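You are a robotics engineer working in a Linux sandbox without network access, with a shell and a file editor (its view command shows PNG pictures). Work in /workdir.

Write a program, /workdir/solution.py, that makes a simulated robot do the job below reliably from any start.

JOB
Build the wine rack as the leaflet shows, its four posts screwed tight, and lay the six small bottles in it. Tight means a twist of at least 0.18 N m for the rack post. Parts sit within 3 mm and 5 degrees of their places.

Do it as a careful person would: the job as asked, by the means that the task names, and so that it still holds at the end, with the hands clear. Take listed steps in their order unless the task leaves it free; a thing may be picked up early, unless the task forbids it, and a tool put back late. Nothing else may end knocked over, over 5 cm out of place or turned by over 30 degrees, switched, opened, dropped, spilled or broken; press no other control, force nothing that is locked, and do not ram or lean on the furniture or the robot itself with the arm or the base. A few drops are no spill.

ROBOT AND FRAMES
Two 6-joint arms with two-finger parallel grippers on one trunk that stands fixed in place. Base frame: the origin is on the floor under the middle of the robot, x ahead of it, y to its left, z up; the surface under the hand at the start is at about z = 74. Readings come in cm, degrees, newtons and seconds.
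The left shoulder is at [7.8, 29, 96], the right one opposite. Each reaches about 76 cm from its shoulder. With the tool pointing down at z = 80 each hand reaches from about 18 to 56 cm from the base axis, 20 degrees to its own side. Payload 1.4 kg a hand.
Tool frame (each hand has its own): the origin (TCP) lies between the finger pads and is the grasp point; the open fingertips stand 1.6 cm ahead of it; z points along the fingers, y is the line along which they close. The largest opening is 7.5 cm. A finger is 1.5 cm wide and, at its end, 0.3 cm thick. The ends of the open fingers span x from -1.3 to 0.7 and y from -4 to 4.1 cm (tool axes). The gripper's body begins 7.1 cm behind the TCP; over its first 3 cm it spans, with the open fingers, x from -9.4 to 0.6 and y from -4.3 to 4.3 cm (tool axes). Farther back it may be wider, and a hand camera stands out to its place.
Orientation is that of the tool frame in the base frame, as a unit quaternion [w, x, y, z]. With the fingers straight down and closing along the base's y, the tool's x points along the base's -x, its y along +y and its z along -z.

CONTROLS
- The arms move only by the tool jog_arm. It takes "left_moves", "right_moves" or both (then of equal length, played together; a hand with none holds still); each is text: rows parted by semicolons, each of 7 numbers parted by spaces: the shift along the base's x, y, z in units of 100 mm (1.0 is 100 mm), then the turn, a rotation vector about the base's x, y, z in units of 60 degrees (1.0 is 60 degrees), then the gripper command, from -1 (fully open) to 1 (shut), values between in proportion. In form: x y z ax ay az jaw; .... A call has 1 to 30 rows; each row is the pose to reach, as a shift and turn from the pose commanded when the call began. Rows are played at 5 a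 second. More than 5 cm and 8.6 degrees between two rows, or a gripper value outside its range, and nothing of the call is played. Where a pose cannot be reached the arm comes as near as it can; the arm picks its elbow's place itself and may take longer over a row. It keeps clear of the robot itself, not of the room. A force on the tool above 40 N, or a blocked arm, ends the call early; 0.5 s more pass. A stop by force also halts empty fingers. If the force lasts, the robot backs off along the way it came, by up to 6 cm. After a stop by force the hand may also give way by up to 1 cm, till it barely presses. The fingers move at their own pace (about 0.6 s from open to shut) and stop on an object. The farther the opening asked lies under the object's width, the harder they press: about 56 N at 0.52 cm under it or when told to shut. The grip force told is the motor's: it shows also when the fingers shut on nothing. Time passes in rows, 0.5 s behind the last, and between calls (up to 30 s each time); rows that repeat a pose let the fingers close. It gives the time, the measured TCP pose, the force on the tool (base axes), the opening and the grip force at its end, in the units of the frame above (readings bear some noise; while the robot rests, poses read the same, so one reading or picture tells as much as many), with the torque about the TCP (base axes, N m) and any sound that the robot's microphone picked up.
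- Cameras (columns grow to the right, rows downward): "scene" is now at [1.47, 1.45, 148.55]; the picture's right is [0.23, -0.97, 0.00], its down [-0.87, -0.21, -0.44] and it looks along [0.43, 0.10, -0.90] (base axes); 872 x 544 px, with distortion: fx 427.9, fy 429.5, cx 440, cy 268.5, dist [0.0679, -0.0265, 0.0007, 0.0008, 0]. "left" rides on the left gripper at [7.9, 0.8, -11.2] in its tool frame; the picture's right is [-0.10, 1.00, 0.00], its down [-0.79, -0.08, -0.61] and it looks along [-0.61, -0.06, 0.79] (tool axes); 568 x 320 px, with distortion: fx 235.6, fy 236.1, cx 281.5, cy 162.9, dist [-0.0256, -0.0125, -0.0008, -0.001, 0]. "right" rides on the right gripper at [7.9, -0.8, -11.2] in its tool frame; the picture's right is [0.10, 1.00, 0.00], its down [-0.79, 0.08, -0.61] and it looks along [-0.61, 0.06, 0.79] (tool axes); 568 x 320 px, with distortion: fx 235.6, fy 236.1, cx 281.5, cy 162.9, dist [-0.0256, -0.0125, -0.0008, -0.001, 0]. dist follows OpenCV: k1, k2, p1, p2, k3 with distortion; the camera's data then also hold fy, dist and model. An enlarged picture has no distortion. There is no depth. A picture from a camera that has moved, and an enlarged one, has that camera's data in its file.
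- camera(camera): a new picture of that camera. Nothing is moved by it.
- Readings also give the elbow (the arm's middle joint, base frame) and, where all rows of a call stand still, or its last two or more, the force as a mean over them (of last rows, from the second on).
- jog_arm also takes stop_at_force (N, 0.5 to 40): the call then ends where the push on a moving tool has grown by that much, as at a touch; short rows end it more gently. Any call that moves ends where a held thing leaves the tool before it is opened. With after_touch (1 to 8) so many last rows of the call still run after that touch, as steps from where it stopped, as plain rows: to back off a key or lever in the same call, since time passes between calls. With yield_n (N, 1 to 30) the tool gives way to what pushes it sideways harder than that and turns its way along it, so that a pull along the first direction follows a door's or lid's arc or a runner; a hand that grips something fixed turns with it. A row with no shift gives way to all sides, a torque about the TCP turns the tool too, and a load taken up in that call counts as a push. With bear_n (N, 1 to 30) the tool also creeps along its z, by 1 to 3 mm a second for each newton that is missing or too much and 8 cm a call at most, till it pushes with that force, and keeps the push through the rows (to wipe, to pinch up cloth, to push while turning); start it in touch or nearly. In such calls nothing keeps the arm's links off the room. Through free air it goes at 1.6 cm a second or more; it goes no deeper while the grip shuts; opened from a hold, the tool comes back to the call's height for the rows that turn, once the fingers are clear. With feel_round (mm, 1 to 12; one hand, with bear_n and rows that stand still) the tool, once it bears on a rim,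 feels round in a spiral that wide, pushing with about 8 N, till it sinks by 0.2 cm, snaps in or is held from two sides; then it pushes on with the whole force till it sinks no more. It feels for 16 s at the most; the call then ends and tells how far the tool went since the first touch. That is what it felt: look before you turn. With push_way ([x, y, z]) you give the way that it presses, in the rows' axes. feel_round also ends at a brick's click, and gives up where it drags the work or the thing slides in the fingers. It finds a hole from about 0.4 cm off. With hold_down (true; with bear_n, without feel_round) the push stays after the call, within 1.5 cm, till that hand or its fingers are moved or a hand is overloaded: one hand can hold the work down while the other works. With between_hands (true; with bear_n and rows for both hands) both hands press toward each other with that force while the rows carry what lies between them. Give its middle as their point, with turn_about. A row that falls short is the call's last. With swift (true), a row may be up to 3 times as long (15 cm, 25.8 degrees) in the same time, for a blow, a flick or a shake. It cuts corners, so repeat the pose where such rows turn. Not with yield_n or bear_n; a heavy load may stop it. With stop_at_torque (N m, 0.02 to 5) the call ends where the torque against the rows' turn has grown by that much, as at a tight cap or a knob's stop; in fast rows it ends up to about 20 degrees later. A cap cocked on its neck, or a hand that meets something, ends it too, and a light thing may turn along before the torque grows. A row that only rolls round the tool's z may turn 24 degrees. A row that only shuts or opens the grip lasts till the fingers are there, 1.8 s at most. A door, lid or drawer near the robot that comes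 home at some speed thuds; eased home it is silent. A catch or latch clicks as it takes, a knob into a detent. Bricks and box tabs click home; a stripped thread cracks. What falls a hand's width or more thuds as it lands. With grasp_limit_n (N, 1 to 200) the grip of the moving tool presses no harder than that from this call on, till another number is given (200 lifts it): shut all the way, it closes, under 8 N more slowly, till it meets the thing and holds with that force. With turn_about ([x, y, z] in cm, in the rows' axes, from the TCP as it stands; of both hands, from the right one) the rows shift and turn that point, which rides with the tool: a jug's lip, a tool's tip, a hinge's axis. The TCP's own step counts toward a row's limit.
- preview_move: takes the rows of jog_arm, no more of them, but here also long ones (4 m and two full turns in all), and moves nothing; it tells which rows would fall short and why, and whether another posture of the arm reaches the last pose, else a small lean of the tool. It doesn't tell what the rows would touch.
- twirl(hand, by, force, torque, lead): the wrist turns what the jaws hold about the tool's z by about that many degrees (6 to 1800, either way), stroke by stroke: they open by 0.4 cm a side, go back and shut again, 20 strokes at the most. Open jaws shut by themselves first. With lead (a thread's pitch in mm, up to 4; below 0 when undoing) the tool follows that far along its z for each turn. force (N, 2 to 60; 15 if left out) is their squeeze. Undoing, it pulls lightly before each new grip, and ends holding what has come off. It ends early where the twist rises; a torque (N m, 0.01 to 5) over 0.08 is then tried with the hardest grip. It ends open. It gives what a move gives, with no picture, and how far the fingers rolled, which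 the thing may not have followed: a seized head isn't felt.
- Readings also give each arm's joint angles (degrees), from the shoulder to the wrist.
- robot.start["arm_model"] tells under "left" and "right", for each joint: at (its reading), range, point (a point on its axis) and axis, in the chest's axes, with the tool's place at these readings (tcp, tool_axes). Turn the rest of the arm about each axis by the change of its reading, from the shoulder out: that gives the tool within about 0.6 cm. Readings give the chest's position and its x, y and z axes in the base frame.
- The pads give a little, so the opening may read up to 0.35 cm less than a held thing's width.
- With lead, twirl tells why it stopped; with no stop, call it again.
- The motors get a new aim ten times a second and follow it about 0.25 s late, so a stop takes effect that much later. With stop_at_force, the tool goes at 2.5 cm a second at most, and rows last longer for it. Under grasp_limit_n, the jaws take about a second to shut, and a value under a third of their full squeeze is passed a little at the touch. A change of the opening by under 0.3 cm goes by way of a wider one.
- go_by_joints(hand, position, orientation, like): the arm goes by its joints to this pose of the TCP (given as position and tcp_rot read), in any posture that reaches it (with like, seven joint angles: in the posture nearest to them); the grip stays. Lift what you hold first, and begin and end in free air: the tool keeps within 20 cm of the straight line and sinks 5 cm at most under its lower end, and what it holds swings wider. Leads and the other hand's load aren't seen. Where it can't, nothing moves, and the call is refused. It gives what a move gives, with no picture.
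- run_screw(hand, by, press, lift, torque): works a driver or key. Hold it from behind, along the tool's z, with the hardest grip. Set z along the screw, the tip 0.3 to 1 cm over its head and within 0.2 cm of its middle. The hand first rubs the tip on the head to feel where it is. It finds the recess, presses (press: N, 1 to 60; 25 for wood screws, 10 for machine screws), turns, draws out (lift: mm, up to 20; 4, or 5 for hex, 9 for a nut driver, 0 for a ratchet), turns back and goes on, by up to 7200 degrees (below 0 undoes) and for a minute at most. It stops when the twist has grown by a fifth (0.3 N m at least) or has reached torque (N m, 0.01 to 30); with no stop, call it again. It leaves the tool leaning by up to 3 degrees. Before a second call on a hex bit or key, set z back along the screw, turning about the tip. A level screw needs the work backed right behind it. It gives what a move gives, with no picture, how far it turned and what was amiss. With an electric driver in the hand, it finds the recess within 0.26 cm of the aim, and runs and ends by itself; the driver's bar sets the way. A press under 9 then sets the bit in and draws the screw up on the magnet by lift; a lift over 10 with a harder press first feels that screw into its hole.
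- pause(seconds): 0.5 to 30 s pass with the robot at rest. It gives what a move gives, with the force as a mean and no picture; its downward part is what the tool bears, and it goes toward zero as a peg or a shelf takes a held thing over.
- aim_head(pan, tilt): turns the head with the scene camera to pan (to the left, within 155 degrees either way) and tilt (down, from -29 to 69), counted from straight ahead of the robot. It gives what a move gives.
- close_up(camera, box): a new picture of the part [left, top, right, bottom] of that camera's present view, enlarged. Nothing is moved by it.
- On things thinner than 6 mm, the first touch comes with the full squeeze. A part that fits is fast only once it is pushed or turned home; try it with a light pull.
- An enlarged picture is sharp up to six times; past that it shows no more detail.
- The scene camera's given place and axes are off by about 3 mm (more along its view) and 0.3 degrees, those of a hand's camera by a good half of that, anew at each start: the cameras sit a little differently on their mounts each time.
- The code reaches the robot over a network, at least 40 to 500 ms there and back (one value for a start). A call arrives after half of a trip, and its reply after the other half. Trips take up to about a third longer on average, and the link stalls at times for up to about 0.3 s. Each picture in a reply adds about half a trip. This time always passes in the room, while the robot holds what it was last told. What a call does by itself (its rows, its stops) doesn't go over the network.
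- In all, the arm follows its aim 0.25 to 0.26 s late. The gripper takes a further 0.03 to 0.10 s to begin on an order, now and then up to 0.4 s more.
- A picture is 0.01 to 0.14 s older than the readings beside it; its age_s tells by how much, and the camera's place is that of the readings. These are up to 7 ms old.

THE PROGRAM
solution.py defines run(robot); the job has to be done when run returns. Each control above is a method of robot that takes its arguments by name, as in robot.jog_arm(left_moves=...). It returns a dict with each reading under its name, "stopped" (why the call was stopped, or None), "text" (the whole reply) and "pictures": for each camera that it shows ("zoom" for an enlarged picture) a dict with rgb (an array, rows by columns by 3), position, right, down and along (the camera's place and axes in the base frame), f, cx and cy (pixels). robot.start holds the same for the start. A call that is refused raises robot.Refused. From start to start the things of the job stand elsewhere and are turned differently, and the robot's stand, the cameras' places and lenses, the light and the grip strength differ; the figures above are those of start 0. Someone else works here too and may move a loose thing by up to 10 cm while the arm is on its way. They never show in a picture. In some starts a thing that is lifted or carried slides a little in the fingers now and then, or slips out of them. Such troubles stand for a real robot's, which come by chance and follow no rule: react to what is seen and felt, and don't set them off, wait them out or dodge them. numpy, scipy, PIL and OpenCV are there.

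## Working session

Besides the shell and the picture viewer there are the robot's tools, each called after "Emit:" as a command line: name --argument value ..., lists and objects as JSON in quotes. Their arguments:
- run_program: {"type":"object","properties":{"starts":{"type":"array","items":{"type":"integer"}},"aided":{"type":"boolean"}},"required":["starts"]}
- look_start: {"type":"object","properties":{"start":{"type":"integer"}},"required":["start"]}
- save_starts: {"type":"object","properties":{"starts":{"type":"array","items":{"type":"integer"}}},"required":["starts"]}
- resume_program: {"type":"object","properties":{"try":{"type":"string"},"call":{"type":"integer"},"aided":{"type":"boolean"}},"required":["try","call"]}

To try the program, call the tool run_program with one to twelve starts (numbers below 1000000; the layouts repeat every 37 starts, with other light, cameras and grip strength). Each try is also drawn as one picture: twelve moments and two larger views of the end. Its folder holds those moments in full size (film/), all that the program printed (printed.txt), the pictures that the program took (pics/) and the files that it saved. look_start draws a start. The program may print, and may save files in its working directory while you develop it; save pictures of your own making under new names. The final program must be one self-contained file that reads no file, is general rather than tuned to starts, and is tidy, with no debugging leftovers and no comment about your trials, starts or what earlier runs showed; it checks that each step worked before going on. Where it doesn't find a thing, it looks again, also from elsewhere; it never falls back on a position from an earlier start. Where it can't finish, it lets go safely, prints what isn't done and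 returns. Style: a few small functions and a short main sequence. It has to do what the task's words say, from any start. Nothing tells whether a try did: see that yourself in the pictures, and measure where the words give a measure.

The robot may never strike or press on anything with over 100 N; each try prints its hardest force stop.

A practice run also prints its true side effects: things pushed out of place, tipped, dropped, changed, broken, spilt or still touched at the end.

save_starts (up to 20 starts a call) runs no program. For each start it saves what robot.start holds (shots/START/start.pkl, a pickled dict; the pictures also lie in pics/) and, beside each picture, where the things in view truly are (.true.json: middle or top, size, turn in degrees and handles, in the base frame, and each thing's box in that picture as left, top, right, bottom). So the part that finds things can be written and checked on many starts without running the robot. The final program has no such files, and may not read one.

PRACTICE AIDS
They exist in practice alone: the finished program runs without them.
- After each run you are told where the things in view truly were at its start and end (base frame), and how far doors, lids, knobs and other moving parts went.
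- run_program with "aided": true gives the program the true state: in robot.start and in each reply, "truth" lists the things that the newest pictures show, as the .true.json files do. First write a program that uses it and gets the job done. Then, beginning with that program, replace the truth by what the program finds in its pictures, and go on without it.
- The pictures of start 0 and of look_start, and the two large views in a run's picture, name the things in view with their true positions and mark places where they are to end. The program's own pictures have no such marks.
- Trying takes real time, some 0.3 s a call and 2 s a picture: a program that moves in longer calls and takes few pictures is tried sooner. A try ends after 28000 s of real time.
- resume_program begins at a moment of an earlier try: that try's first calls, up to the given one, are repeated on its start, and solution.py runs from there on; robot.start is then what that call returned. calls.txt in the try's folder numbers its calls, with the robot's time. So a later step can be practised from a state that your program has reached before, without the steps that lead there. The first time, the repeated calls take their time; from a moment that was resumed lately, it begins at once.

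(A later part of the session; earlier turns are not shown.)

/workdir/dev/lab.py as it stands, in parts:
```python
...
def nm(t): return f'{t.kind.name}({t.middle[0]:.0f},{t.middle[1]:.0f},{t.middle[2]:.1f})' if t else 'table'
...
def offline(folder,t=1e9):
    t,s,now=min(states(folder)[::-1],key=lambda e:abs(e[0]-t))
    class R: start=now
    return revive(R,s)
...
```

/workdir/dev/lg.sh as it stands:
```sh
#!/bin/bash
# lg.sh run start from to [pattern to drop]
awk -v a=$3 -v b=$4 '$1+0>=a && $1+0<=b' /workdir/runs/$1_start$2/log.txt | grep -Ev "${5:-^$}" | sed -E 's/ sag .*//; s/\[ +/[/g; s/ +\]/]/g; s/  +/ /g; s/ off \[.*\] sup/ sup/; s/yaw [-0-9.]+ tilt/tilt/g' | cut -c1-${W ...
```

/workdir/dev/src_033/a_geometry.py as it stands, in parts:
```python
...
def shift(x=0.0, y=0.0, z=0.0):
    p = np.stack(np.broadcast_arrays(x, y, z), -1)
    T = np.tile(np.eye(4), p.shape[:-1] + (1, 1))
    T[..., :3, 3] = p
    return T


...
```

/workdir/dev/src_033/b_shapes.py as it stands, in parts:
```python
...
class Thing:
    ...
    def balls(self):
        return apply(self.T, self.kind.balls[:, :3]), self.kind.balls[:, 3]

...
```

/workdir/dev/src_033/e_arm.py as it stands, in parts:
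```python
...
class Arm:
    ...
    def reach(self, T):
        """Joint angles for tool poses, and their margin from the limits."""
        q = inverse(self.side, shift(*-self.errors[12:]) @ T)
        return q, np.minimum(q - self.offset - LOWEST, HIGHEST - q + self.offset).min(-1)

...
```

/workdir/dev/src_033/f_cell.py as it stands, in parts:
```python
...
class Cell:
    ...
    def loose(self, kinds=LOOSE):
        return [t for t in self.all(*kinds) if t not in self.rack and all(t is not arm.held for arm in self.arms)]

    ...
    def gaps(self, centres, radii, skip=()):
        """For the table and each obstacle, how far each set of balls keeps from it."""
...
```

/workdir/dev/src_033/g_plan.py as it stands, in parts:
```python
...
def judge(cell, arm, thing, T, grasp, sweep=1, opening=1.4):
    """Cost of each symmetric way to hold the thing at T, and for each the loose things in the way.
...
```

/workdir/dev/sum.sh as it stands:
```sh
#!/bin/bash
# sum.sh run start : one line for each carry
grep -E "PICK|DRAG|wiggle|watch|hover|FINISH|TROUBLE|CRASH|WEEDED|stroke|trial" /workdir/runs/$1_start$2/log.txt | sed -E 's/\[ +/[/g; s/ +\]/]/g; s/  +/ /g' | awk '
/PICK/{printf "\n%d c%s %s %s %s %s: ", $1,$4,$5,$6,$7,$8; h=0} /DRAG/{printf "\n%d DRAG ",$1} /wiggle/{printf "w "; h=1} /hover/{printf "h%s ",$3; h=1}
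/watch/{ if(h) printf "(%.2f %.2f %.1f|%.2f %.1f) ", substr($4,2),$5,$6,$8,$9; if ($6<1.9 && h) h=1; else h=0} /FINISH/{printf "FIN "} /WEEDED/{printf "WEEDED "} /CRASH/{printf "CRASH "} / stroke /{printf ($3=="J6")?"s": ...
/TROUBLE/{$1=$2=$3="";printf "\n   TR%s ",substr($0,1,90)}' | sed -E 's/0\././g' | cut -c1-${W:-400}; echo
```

```bash
cd /workdir/dev; cat show.py; python show.py 033:151 202 207 208; cp t.png t1.png; python show.py 033:71 308 28 ; cp t.png t2.png; cat ../src/d_find.py
```

```text
"""show.py run n n ... : overlays of dumped pictures into t.png"""
import sys,os;os.chdir('/workdir/dev')
from lab import *
ims=[];run=None
for a in sys.argv[1:]:
    if not a.isdigit(): run=glob.glob('/workdir/runs/'+a.replace(':','_start'))[0];continue
    p,th=undump(glob.glob(f'{run}/d/{int(a):03d}_*')[0]);w=int(os.environ.get('W',780));im=overlay(p,th if not os.environ.get('RAW') else [],w/p.size[0])
    cv2.putText(im,f'{run[14:]} {a}',(6,18),0,.55,(0,255,255),2);ims.append(im)
n=max(1,1600//w);h=max(i.shape[0] for i in ims);ims=[cv2.copyMakeBorder(i,0,h-i.shape[0],0,w-i.shape[1],0) for i in ims]
n=min(n,len(ims));ims+=[0*ims[0]]*(-len(ims)%n)
cv2.imwrite('t.png',np.vstack([np.hstack(ims[i:i+n]) for i in range(0,len(ims),n)]))


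# ---------------------------------------------------------------- finding things

def level(P, flats):
    """Height of the surface under each point: the table, a board or the base."""
    z = np.full(P.shape[:-1], TABLE)
    for flat in flats:
        over = (np.abs(apply(inv(flat.T), P)[..., :2]) < flat.kind.size[:2] / 2).all(-1)
        z[over] = TABLE + (SLAB if flat.kind is BASE else flat.kind.size[2])
    return z


def table_middle(things, otherwise):
    """The y between the two boards, which lie left and right on the table."""
    ys = [t.middle[1] for t in things if t.kind is BOARD]
    return np.mean(ys) if len(ys) == 2 and 58 < abs(ys[0] - ys[1]) < 70 else otherwise


def facing(kind, T, eye):
    """Round things are turned about their axis so that their x points toward the eye."""
    return T @ turn('z', heading(((eye - T[..., :3, 3])[..., None, :] @ T[..., :3, :3])[..., 0, :])) if kind.round else T


def put_down(kind, rest, x, y, yaw, flats):
    """The pose that a thing takes there; one that lies across a board's edge is tilted."""
    T = shift(x, y, TABLE) @ turn('z', yaw)
    if kind not in LOOSE:
        return T @ rest
    if kind.round and rest[2, 2] > 0.9:
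        return shift(z=level(ring(T[:3, 3], 0.35 * kind.size[0], 8)[0], flats).max() - TABLE) @ T @ rest
    centres, radii = apply(rest, kind.balls[:, :3]), kind.balls[:, 3]
    lowest, weight = centres[:, 2] - radii, np.average(centres[:, 0], weights=radii ** 3)
    slopes = np.linspace(-0.15, 0.15, 31)
    lifts = (level(apply(T, centres), flats) - TABLE - lowest + lowest.min() - slopes[:, None] * centres[:, 0]).max(1)
    best = np.argmin(lifts + slopes * weight + 0.3 * np.abs(slopes))
    return T @ shift(z=lifts[best]) @ turn('y', -np.degrees(slopes[best])) @ rest


def paint_share(picture, kind, T):
    return np.prod([0.15 + 0.85 * picture.painted(colour, picture.pixels(P, T)) for colour, P in kind.paint.items()], 0)


def seeds(picture, P, D, n):
    """Rows of x, y and yaw that lay some level edge point (P, D) of a thing on some edge of the picture."""
    edge, angle = picture.edge_map
    v, u = RNG.choice(np.argwhere(edge & (picture.hidden == 0)), n).T
    k = RNG.choice(np.flatnonzero(np.abs(D[:, 2]) < 0.2), n)
    here, there = (picture.places(np.c_[u - d * np.sin(angle[v, u]), v + d * np.cos(angle[v, u])], TABLE + 0.4 + P[k, 2:]) for d in (0, 1))
    yaw = heading(there - here) - heading(D[k]) + RNG.choice((0, 180), n)
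    return np.c_[here[:, :2] - (turn('z', yaw)[:, :2, :3] @ P[k, :, None])[..., 0], yaw]


def guesses(picture, kind, rest, keep):
    """The likeliest x, y and yaw for a thing that rests in this way."""
    standing = kind.round and rest[2, 2] > 0.9
    P, D = Thing(kind, rest).edges(np.array([50.0, 0, 70]) if standing else np.array([-30.0 * (kind is LEAFLET), 0, 150]))
    scale, turning = picture.f / (picture.eye[2] - TABLE), 0 if standing else 115 / kind.size.max()

    def rate(X, count, width):
        T = facing(kind, shift(X[:, 0], X[:, 1], TABLE + 0.4) @ turn('z', X[:, 2]) @ rest, picture.eye)
        paint, some = paint_share(picture, kind, T), RNG.permutation(len(P))[:count]
        ok = paint > 0.35
        u = picture.pixels(P[some], T[ok])
        way = picture.pixels(P[some] + 0.1 * D[some], T[ok]) - u
        paint[ok] = picture.match(u, way[..., ::-1] * [-1, 1], width * scale) * paint[ok] ** 0.5
        return paint * ok

    if standing:
        X = picture.places(RNG.uniform(0, picture.size, (40000, 2)), TABLE)
    else:
        X = seeds(picture, apply(rest, P), D @ rest[:3, :3].T, 50000)
    X = X[(X[:, 0] > 12 + kind.size[1] / 2) & (X[:, 0] < 82) & (np.abs(X[:, 1]) < 76 - kind.size[1] / 2)]
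    for cells, count, width in ((200, 24, 0.6), (60, 50, 0.4), (30, 80, 0.25), (20, 110, 0.2), (keep, 150, 0.15)):
        scores = np.concatenate([rate(part, count, width) for part in np.array_split(X, 1 + len(X) // 3000)])
        X = X[np.argsort(-scores)[:20 * cells]]
        best = X[np.sort(np.unique(np.floor(X[:, :2] / 3) @ [1, 100], return_index=True)[1])[:cells]]
        X = np.repeat(best, 30, 0)
        X += RNG.normal(size=X.shape) * [width, width, width * turning] * (np.arange(len(X))[:, None] % 30) / 18
    return best


def sliding(cm, deg):
    """Covariance for a thing that may have slid on its surface."""
    return spread([cm, cm, 0.001], [0.005, 0.005, deg])


def leeway(thing, cm):
    """Covariance for a resting thing whose place is known to about so many cm."""
    if thing.kind.round and thing.T[2, 2] > 0.9:
        return spread([cm, cm, 0.1], [0.1, 0.1, 0.01])
    return spread([cm, cm, 0.1], [0.7, 0.7, 80 * cm / thing.kind.size.max()])


def refine(picture, thing, others, cov, reaches=(4, 3, 2, 1.5, 1.2)):
    """Fits one thing to a picture. Gives the share of its edges that are found, and the share that show."""
    adjust([picture], [thing], others, [([thing], thing.middle, cov)], reaches)
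    found, count = support([picture], [thing], others)
    return found, count / max(1, len(thing.edges(picture.eye)[0]))


def overlaps(thing, others):
    if thing.kind is BOARD:
        return any(t.kind is BOARD and norm(t.middle - thing.middle) < 25 for t in others)
    centres, radii = thing.balls
    return any((t.dist(centres, 3) < 0.5 * radii - 0.3).mean() > 0.08 for t in others if t.kind is not BOARD)


def gone(picture, thing, others):
    """Whether the picture shows the thing's place well, and the thing is not there."""
    if picture.f < 5 * norm(thing.middle - picture.eye):
        return False
    trial = Thing(thing.kind, thing.T)
    found, shown = refine(picture, trial, [t for t in others if t is not thing], spread(0.3, [0.5, 0.5, 2]))
    return shown > 0.6 and found < 0.42


def find(picture, known, kinds, strict=0.84):
    """The things of these kinds that show in the picture and are not yet known.

    The wood's grain can look like a small thing, so that has to show about the share strict of its edges, a larger one less."""
    def lower(thing):
        level_pose = thing.T @ inv(rests[thing])
        (x, y), yaw, u = level_pose[:2, 3], heading(level_pose[:3, 0]), picture.pixels(thing.middle[None])
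        for _ in range(3 * (thing.kind is not LEAFLET)):
            thing.T = put_down(thing.kind, rests[thing], x, y, yaw, [t for t in known if t.kind in (BOARD, BASE) and t is not thing])
            x, y = picture.places(u, thing.middle[2])[0, :2] - thing.middle[:2] + [x, y]

    def merit(thing):
        if overlaps(thing, known) or abs(thing.middle[1] - table_middle(known, thing.middle[1])) > TABLE_HALF:
            return 0
        found, shown = refine(picture, thing, known, spread(0.4, 2 if thing.kind is LEAFLET else [0.3, 0.3, 2]))
        allowance = {BOTTLE: 0.22, TIE: 0, POST: 0.15 * (thing.middle[2] > TABLE + 4)}.get(thing.kind, 0.14)
        if thing.kind in LOOSE and found < strict - allowance:
            return 0
        return (0.3 + (found - 0.3) * min(1, 1.3 * shown)) * paint_share(picture, thing.kind, thing.T) ** 0.5

    def cover(thing):
        if thing.kind is LEAFLET and kind is not BOTTLE:
            picture.hide(apply(thing.T, grid((-15, 15), (-21, 21), 0)))
        elif thing.kind in LOOSE:
            picture.hide_balls(*thing.balls)

    hidden, known, count = picture.hidden, list(known), len(known)
    for kind in [kind for kind in kinds for _ in range(2)]:
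        picture.hidden = hidden.copy()
        for thing in known:
            cover(thing)
        lacking = kind.count - sum(t.kind is kind for t in known)
        rests = {Thing(kind, shift(x, y, TABLE + 0.4) @ turn('z', yaw) @ rest): rest
                 for rest in kind.rests * bool(lacking) for x, y, yaw in guesses(picture, kind, rest, 2 * lacking + 2)}
        for thing in rests:
            lower(thing)
        merits = {thing: merit(thing) for thing in rests}
        while lacking and merits and max(merits.values()) > (0.5 if kind in LOOSE else 0.4):
            best = max(merits, key=merits.get)
            before, merits[best] = merits[best], merit(best)
            if merits[best] >= before - 0.03:
                del merits[best]
                lower(best)
                known.append(best)
                cover(best)
                lacking -= 1
    picture.hidden = hidden
    return known[count:]


def leaning_posts(picture, known):
    """Posts that seem to have toppled against the leaflet, the likeliest first."""
    cov, merits = spread([1.5, 1.5, 0.1], [12, 12, 0.1]), {}
    for leaflet in (t for t in known if t.kind is LEAFLET):
        for foot in apply(leaflet.T, grid(-LEAFLET.size[0] / 2, np.linspace(-20, 20, 14), 0)):
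            post = Thing(POST, shift(*foot) @ turn('z', heading(leaflet.T[:3, 0])) @ shift(-4, 0, 0.9) @ turn('y', 45))
            post.T = search([picture], [post], known, post.T[:3, 3], cov, 1200) @ post.T
            found, shown = refine(picture, post, known, cov)
            merits[post] = found * (shown > 0.5) * paint_share(picture, POST, post.T) ** 0.5
    return sorted((post for post in merits if merits[post] > 0.5), key=merits.get, reverse=True)
```

View /workdir/dev/t1.png

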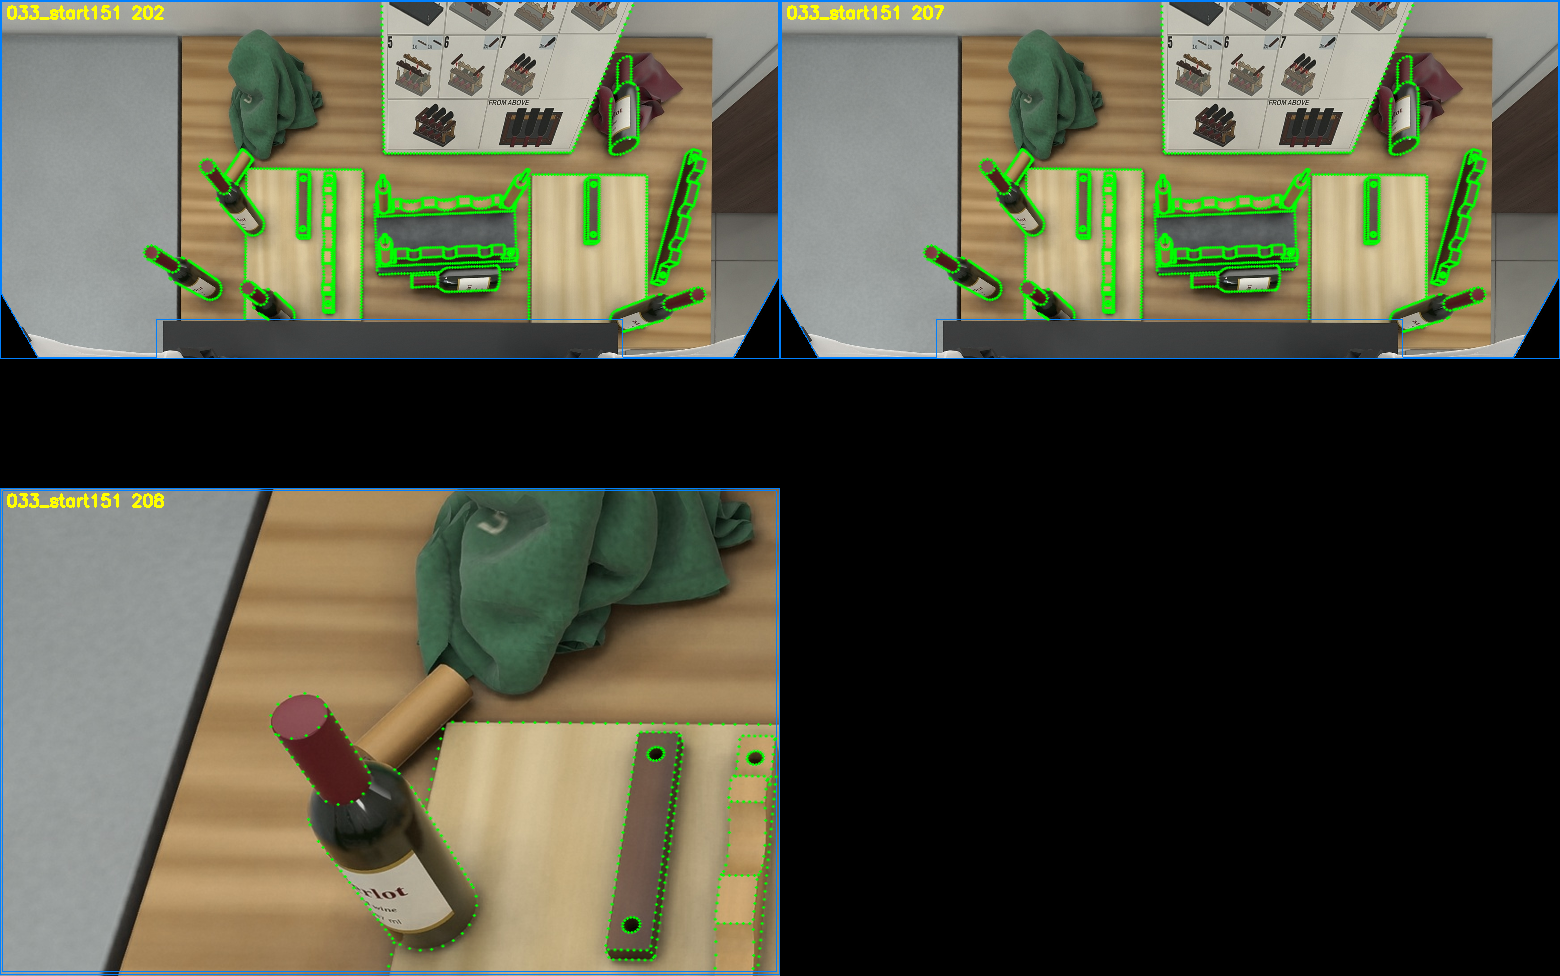

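View /workdir/dev/t2.png

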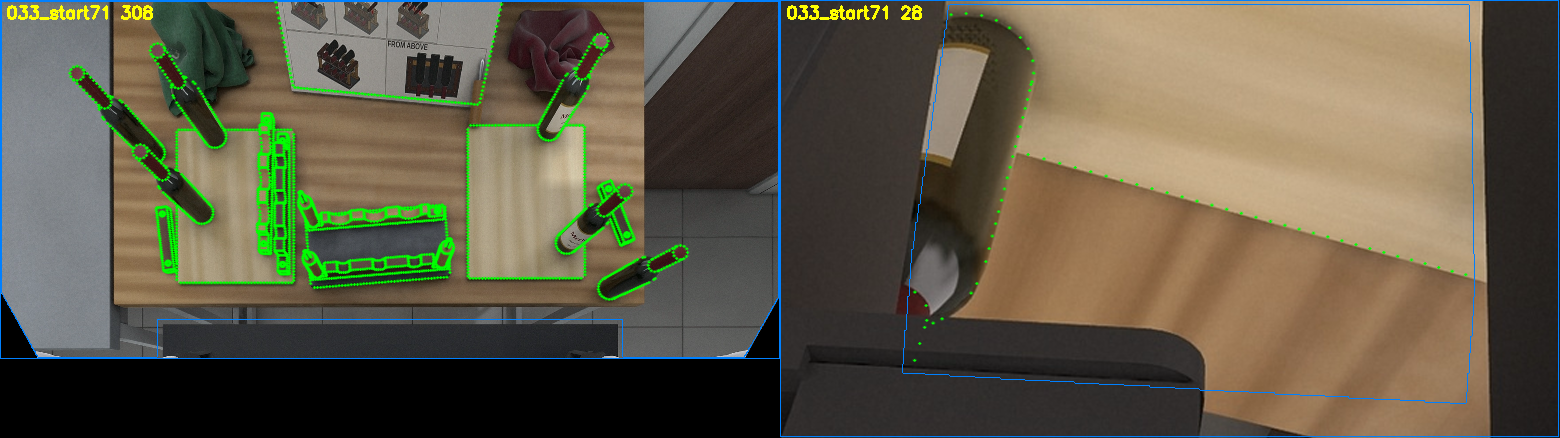

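```bash
cd /workdir/dev; cat > t51.py <<'EOF'
from lab import *
for f,t in (('033_start151',1e9),('033_start71',1e9)):
    c=offline(f,t);p=c.loose([POST])[0];print(f,nm(p),p.T[:3,2],p.T[:3,3], [ (nm(b),b.T[:3,0]) for b in c.all(BOARD,LEAFLET)])
    for arm in c.arms:
        print(arm.name,arm.offset,arm.errors[12:])
        for i,g in enumerate(GRASPS[POST]):
            costs,bl=judge(c,arm,p,p.T,g)
            tools=p.T@POST.symmetries@g.G
            ways = np.stack([tools @ shift(z=-d) for d in np.linspace(0, APPROACH, 4)] + [shift(z=d) @ tools for d in (LIFT / 2, LIFT)], 1)
            q,m=arm.reach(ways);ce,r=arm.balls(q,g.width+1.4);gaps={t:x.min(1) for t,x in c.gaps(ce,r,[p]).items()}
            k=np.argmax(np.minimum(m.min(1),2)+3*np.minimum(0,np.min(list(gaps.values()),0)))
            if m.min(1).max()>-8: print('  ',i,round(costs.min(),1),[nm(b) for b in bl[costs.argmin()]],'best way margin',m[k].round(0),{nm(t):round(x[k],2) for t,x in gaps.items() if x[k]<1.3})
EOF
python t51.py | sed 's/np.float64//g' | cut -c1-260
```

```text
033_start151 post(52,35,75.3) [-0.83  0.56 -0.  ] [56.12 31.69 75.33] [('leaflet(65,-20,87.5)', array([0.5 , 0.  , 0.87])), ('board(35,-44,74.4)', array([-1.  ,  0.01,  0.  ])), ('board(36,19,74.4)', array([-1.  ,  0.01, -0.  ]))]
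left [-0.03 -0.41 -0.25  5.09 -0.56 -2.4 ] [ 2.24 -0.04 -0.63]
   3 inf [] best way margin [41. 37. 34. 31. 41. 41.] {'table': (-1.02), 'board(36,19,74.4)': (-0.3), 'bottle(41,31,84.0)': (-0.8), 'bottle(27,41,83.2)': (0.29)}
   4 inf ['bottle(27,41,83.2)'] best way margin [-2. -2. -4. -6. -2. -2.] {'table': (-4.33), 'board(36,19,74.4)': (0.42), 'bottle(41,31,84.0)': (-3.68), 'bottle(27,41,83.2)': (-5.94)}
   5 inf [] best way margin [60. 58. 56. 55. 60. 60.] {'table': (-0.33), 'board(36,19,74.4)': (-0.31)}
   6 inf [] best way margin [-4.  1.  5.  1. -4. -4.] {'table': (-2.92), 'bottle(27,41,83.2)': (1.17)}
   7 inf [] best way margin [-4. -2.  1.  3. -4. -4.] {'table': (-1.52), 'board(36,19,74.4)': (0.9)}
   8 inf [] best way margin [50. 49. 49. 48. 50. 50.] {'table': (-0.15), 'board(36,19,74.4)': (0.15)}
   9 inf [] best way margin [-4.  0.  4. -1. -4. -4.] {'table': (-2.57), 'bottle(27,41,83.2)': (0.62)}
   10 inf [] best way margin [63. 64. 64. 63. 61. 59.] {'table': (0.29), 'board(36,19,74.4)': (-0.19)}
   11 inf [] best way margin [-5. -3. -0.  2. -5. -5.] {'table': (-1.02), 'board(36,19,74.4)': (1.23)}
   12 inf [] best way margin [26. 23. 20. 16. 24. 21.] {'table': (-0.21), 'board(36,19,74.4)': (0.22)}
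   13 inf [] best way margin [-9. -8. -7. -5. -9. -9.] {'table': (-0.67), 'board(36,19,74.4)': (0.78)}
   14 inf [] best way margin [30. 29. 27. 24. 29. 27.] {'table': (-0.24), 'board(36,19,74.4)': (-0.51)}
   18 inf [] best way margin [-3. -1.  2.  4. -3. -3.] {'table': (-1.02)}
   19 inf [] best way margin [-8. -6. -5. -4. -8. -8.] {'table': (-0.67), 'board(36,19,74.4)': (1.09)}
   20 inf [] best way margin [0. 3. 5. 4. 0. 0.] {'table': (-0.42)}
   21 inf [] best way margin [-5. -4. -2. -1. -5. -5.] {'table': (-0.25)}
right [ 0.48 -0.5  -0.16  3.62  2.31 -0.36] [ 1.41  0.38 -0.71]
033_start71 post(67,-19,78.2) [ 0.77 -0.01  0.63] [ 63.19 -18.77  75.03] [('leaflet(76,1,88.3)', array([ 0.37, -0.01,  0.93])), ('board(46,-30,74.4)', array([ 1.,  0., -0.])), ('board(45,35,74.4)', array([ 1.,  0., -0.]))]
left [-0.07  0.12  0.04  0.34  0.13  1.63] [ 0.11  0.3  -0.02]
right [-0.76 -0.17  0.13  1.87 -1.22 -1.59] [ 0.67  0.23 -0.21]
   15 inf [] best way margin [32. 38. 43. 47. 31. 30.] {'leaflet(76,1,88.3)': (0.21)}
   17 inf [] best way margin [34. 31. 28. 26. 37. 41.] {'table': (-3.12), 'leaflet(76,1,88.3)': (0.8), 'board(46,-30,74.4)': (-2.66)}
   22 inf [] best way margin [28. 36. 42. 47. 27. 26.] {'leaflet(76,1,88.3)': (-0.38)}
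```

```bash
cd /workdir/dev; W=260 ./sum.sh 033 159 | cut -c1-260
```

```text
69 DRAG 
109 c47 l bottle rail(47,29,76.2) g0: 
   TR   59 the bottle rail does not sit in the fingers as it should 
   TR   60 the left arm was stopped: stopped in row 1 (left hand): the held thing left the tool 
140 c68 l bottle rail(47,29,76.2) g7: h15 (.10 .10 2.0|.04 2.2) FIN 
207 c115 l neck rail(40,24,76.6) g0: h11 (.00 .10 1.7|.03 1.8) (.03 .11 -.2|-.01 .0) FIN 
257 c156 r post(31,-4,79.0) g0 cost: h15 (.12 -.05 1.0|-.03 1.0) (.08 .01 3.2|.04 3.2) h7 (-.04 -.10 .4|-.14 .4) ssssssSFIN 
459 c261 l post(27,40,79.8) g0 cost: h7 (-.02 -.04 .3|-.00 .3) sssssssSFIN 
642 c350 l post(32,35,79.8) g0 cost: h7 (-.05 -.04 .4|-.00 .4) sssssssFIN 
800 c426 r post(62,-21,79.0) g6 cost: 
860 c456 r post(54,-40,79.8) g0 cost: h15 (.20 .19 1.0|.14 1.0) (.21 .02 3.1|.01 3.1) h7 (-.08 .19 1.0|.19 1.0) (-.16 .03 3.5|-.01 3.5) h7 (-.04 -.06 .3|.02 .3) ssssssSFIN 
1055 c570 l bottle(30,52,83.2) g4 cost: h7 (.28 -.16 -.4|-.15 .1) (-.57 .26 1.9|.28 2.1) h7 (.05 .01 .7|.01 .2) (.20 -.12 2.5|-.12 2.4) h7 (.01 .26 .1|.26 .0) (-.11 -.00 1.8|-.00 2.0) h7 (-.07 -.02 .0|-.02 -.0) FIN 
1148 c640 r bottle(42,-46,83.2) g2 cost: h7 (-.14 .23 .2|.23 .0) (.12 -.06 2.3|-.06 2.1) h7 (.01 .01 -.0|.01 -.0) FIN 
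1224 c688 r bottle(30,-29,84.0) g2 cost: h7 (-.08 .08 -.0|.08 -.0) FIN 
1338 c749 r bottle rail(40,-23,76.2) g3: h11 (-.05 -.35 2.5|-.15 2.1) FIN 
1396 c792 r neck rail(40,-18,76.6) g1: h11 (.06 .10 2.1|-.04 2.2) FIN 
1453 c834 l cross tie(54,45,75.4) g0: h7 (-.04 -.23 1.3|-.23 1.3) (-.02 -.05 3.6|-.05 3.6) h7 (-.07 -.02 .6|-.02 .6) (-.07 .12 -.1|.12 -.0) FIN 
1528 c886 r cross tie(50,-29,75.4) g1: h7 (.03 -.12 .4|-.12 .4) FIN 
1585 c923 l bottle(39,41,84.0) g0 cost: h7 (.07 .01 .1|.01 .0) FIN 
1646 c960 r bottle(34,-54,76.5) g5 cost: 
1701 c987 r bottle(32,-49,83.2) g4 cost: h7 (.24 .18 .3|.18 .1) (.21 -.09 1.2|-.08 1.6) h7 (-.00 -.06 .4|-.06 .1) FIN 
1761 c1032 l bottle(35,60,76.5) g7 cost: 
   TR   1047 the left arm was stopped: stopped in row 13 (left hand): the held thing left the t 
   TR   1099 no way to move a bottle 
   TR   1132 no way to move a bottle WEEDED 
   TR   1181 no bottle was found 
   TR   1205 no way to move a bottle 
2268 c1218 l bottle(17,44,76.4) g16 cost: 
   TR   1228 the bottle is not where it was 
   TR   1288 no bottle was found 
   TR   1344 no way to move a bottle 
   TR   1404 no bottle was found 
   TR   1417 no way to move a bottle 
   TR   1449 no way to move a bottle 
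```

```bash
cd /workdir/dev; W=250 ./lg.sh 033 159 1761 2300 "move|  track|resync" | cut -c1-250 | head -90; grep -n "TABLE_HALF" ../src/*.py | head
```

```text
 1761.8 views [0. -0. 0. -0.03 0.08 -0.04 0.05 0.03 -0.11 0. -0.03 0.07]
 1761.8 FINISH bottle(43,-4,88.2) miss [0. 0. -0. 0. 0. -0.] true-model [-0.16 -0.25 -0.06] tilt 90 | base true-model [-0.37 -0.3 -0.06] tilt 0
 1761.8 PICK call 1032 l bottle(35,60,76.5) g7 cost 9.9 -> [33.19 45.54 77.3] [] true-model [-0.27 -0.14 -0.1] tilt 91
 1793.3 shut 4.65
 1796.0 picked 4.65 grip [-0. 0.15 -0.64 -0.6 1.53 0.25]
 1799.8 >> 1047 jog_arm ['stopped in row 13 (left hand): the held thing left the tool; the commanded pose is now the measured one']
 1799.8 TROUBLE call 1047 the left arm was stopped: stopped in row 13 (left hand): the held thing left the tool; the commanded pose is now the measured one
 1799.8 SURVEY call 1047 True
 1805.5 find 688 0.6s [] lacking ['bottle']
 1805.5 find 689 0.6 0.5s [] lacking ['bottle']
 1805.5 LOOKOUT left [-6. 8. 91. 79. 74. 94.] [39. 25. 102.] 46.5 433.2 0.2s
 1816.7 find 691 0.6 0.3s ['bottle(17,45,76.5) 0.65'] lacking []
 1816.7 LOOKOUT right [42. -13. 112. 78. 111. -98.] [30. -22. 102.] 51.0 396.0 0.3s
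 1835.4 find 694 0.6 0.5s [] lacking ['bottle']
 1835.4 LOOKOUT left [18. -8. 107. 78. 84. -62.] [28. 25. 100.] 25.3 355.2 0.2s
 1854.6 find 696 0.6 0.8s [] lacking ['bottle']
 1854.6 LOOKOUT left [-60. 6. 100. 72. 78. 105.] [28. 54. 99.] 27.5 335.0 0.4s
 1865.1 find 698 0.6 0.4s [] lacking ['bottle']
 1865.1 LOOKOUT right [14. 16. 89. 72. 100. -105.] [43. -28. 98.] 31.9 313.0 0.2s
 1880.9 find 700 0.6 0.4s [] lacking ['bottle']
 1880.9 LOOKOUT left [24. 12. 90. 66. 78. -47.] [38. 16. 98.] 31.8 287.5 0.2s
 1899.2 find 702 0.6 0.5s [] lacking ['bottle']
 1899.2 LOOKOUT right [-3. 1. 110. 64. 113. -103.] [36. -42. 99.] 17.9 262.0 0.3s
 1918.5 find 704 0.6 0.4s [] lacking ['bottle']
 1918.5 LOOKOUT right [52. 3. 102. 75. 94. -92.] [28. -11. 98.] 14.8 247.7 0.4s
 1923.8 find 706 0.6 0.6s [] lacking ['bottle']
 1923.8 LOOKOUT left [47. 32. 67. 77. 111. -102.] [43. 5. 99.] 15.5 235.8 0.3s
 1947.3 find 708 0.6 0.7s [] lacking ['bottle']
 1947.3 LOOKOUT left [9. 30. 72. 80. 67. 85.] [43. 14. 99.] 13.4 223.4 0.2s
 1957.0 find 710 0.6 0.6s ['bottle(17,8,76.5) 0.63'] lacking []
 1957.0 ADDED ['bottle(17,8,76.6) true-model [23.64 2.06 2.92] tilt 90'] lacking []
 1957.0 SURVEY call 1099 False
 1969.0 find 715 0.5s [] lacking ['bottle']
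 1969.0 find 716 0.6 0.5s [] lacking ['bottle']
 1969.0 LOOKOUT left [4. 15. 89. 79. 68. 82.] [38. 18. 100.] 61.2 433.2 0.2s
 1981.1 find 718 0.6 0.5s [] lacking ['bottle']
 1981.1 LOOKOUT right [15. 10. 92. 73. 68. 101.] [37. -12. 101.] 49.2 384.2 0.2s
 1999.0 find 721 0.6 0.4s [] lacking ['bottle']
 1999.0 LOOKOUT left [38. -1. 101. 78. 96. -105.] [32. 17. 101.] 28.7 344.9 0.2s
 2017.4 find 723 0.6 0.5s ['bottle(17,15,76.5) 0.90'] lacking []
 2017.4 LOOKOUT right [-35. 1. 102. 72. 77. 111.] [36. -41. 100.] 23.8 321.9 0.2s
 2033.7 find 726 0.6 0.2s ['bottle(17,-34,76.5) 0.83'] lacking []
 2033.7 LOOKOUT right [16. 21. 80. 66. 71. -53.] [44. -17. 98.] 23.0 302.8 0.2s
 2042.5 find 729 0.6 0.2s ['bottle(79,50,76.5) 0.66'] lacking []
 2042.5 ADDED ['bottle(78,50,76.4) true-model [-37.36 -39.2 3.14] tilt 90'] lacking []
 2042.5 SURVEY call 1132 False
 2055.3 WEEDED ['bottle(78,50,76.4)']
 2055.3 find 735 0.5s [] lacking ['bottle']
 2055.3 find 736 0.6 0.3s [] lacking ['bottle']
 2055.3 LOOKOUT left [22. 18. 86. 75. 98. -97.] [42. 22. 98.] 69.1 433.2 0.2s
 2068.1 find 738 0.6 0.4s [] lacking ['bottle']
 2068.1 LOOKOUT right [8. 23. 72. 74. 79. -45.] [44. -25. 99.] 47.6 377.9 0.3s
 2086.4 find 740 0.6 0.5s [] lacking ['bottle']
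 2086.4 LOOKOUT right [13. -7. 111. 77. 92. -57.] [28. -29. 98.] 27.9 339.8 0.3s
 2092.3 find 742 0.6 0.5s [] lacking ['bottle']
 2092.3 LOOKOUT right [35. 33. 66. 77. 68. 101.] [36. 4. 99.] 28.2 317.5 0.3s
 2099.3 find 744 0.6 0.6s [] lacking ['bottle']
 2099.3 LOOKOUT right [-69. 8. 101. 73. 69. 82.] [26. -54. 98.] 28.5 295.0 0.3s
 2110.1 find 746 0.6 0.4s [] lacking ['bottle']
 2110.1 LOOKOUT left [-76. -12. 109. 79. 77. 102.] [19. 51. 102.] 21.3 272.2 0.2s
 2121.7 find 748 0.6 0.3s [] lacking ['bottle']
 2121.7 LOOKOUT left [32. 32. 68. 76. 109. -102.] [48. 15. 98.] 19.7 255.1 0.2s
 2132.9 find 750 0.6 0.6s [] lacking ['bottle']
 2132.9 LOOKOUT left [-1. 20. 79. 73. 68. -71.] [44. 28. 98.] 23.6 239.3 0.3s
 2138.0 find 752 0.6 0.3s [] lacking ['bottle']
 2138.0 LOOKOUT left [17. 7. 96. 77. 90. -41.] [33. 25. 98.] 12.1 220.5 0.2s
 2141.7 find 754 0.6 0.5s [] lacking ['bottle']
 2141.7 LOOKOUT right [-3. 17. 89. 74. 107. -89.] [40. -41. 98.] 10.6 210.8 0.3s
 2159.6 find 756 0.6 0.6s [] lacking ['bottle']
 2159.6 LOOKOUT left [-29. -2. 105. 76. 86. 102.] [33. 39. 99.] 9.4 202.3 0.3s
 2174.4 find 758 0.6 0.4s [] lacking ['bottle']
 2174.4 LOOKOUT left [11. 36. 51. 72. 90. -0.] [51. 22. 100.] 7.0 194.7 0.3s
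 2180.8 find 760 0.6 0.3s [] lacking ['bottle']
 2180.8 TROUBLE call 1181 no bottle was found
 2180.8 SURVEY call 1181 False
 2192.0 find 764 0.5s [] lacking ['bottle']
 2192.0 find 765 0.6 0.5s [] lacking ['bottle']
 2192.0 LOOKOUT left [24. 10. 90. 73. 71. 110.] [35. 7. 102.] 47.3 433.2 0.3s
 2205.3 find 767 0.6 0.5s [] lacking ['bottle']
 2205.3 LOOKOUT right [38. -4. 112. 75. 112. -82.] [31. -24. 99.] 48.1 395.4 0.3s
 2225.5 find 769 0.6 0.3s [] lacking ['bottle']
 2225.5 LOOKOUT left [3. 10. 89. 79. 97. -104.] [40. 35. 101.] 45.6 356.9 0.2s
 2244.5 find 771 0.6 0.3s ['bottle(17,15,76.5) 0.78'] lacking []
 2244.5 ADDED ['bottle(17,16,76.5) true-model [23.6 -5.97 3.] tilt 90'] lacking []
 2244.5 SURVEY call 1205 False
 2256.0 find 776 0.4s [] lacking ['bottle']
 2256.0 find 777 0.6 0.4s [] lacking ['bottle']
 2256.0 LOOKOUT left [12. 3. 99. 79. 90. -101.] [35. 28. 99.] 58.9 433.2 0.2s
 2268.2 find 779 0.6 0.4s ['bottle(17,44,76.5) 0.68'] lacking []
 2268.2 ADDED ['bottle(17,44,76.4) true-model [6.77 25.8 -0.03] tilt 91'] lacking []
../src/a_geometry.py:15:TABLE, TABLE_HALF, TRUNK_TOP, TRUNK_FRONT, TRUNK_HALF = 74.0, 60.5, 86.2, 16.5, 44.0
../src/d_find.py:130:        if overlaps(thing, known) or abs(thing.middle[1] - table_middle(known, thing.middle[1])) > TABLE_HALF:
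../src/f_cell.py:252:    interest *= np.abs(SPOTS[:, 1] - table_middle(cell.things, 0)) < TABLE_HALF
```

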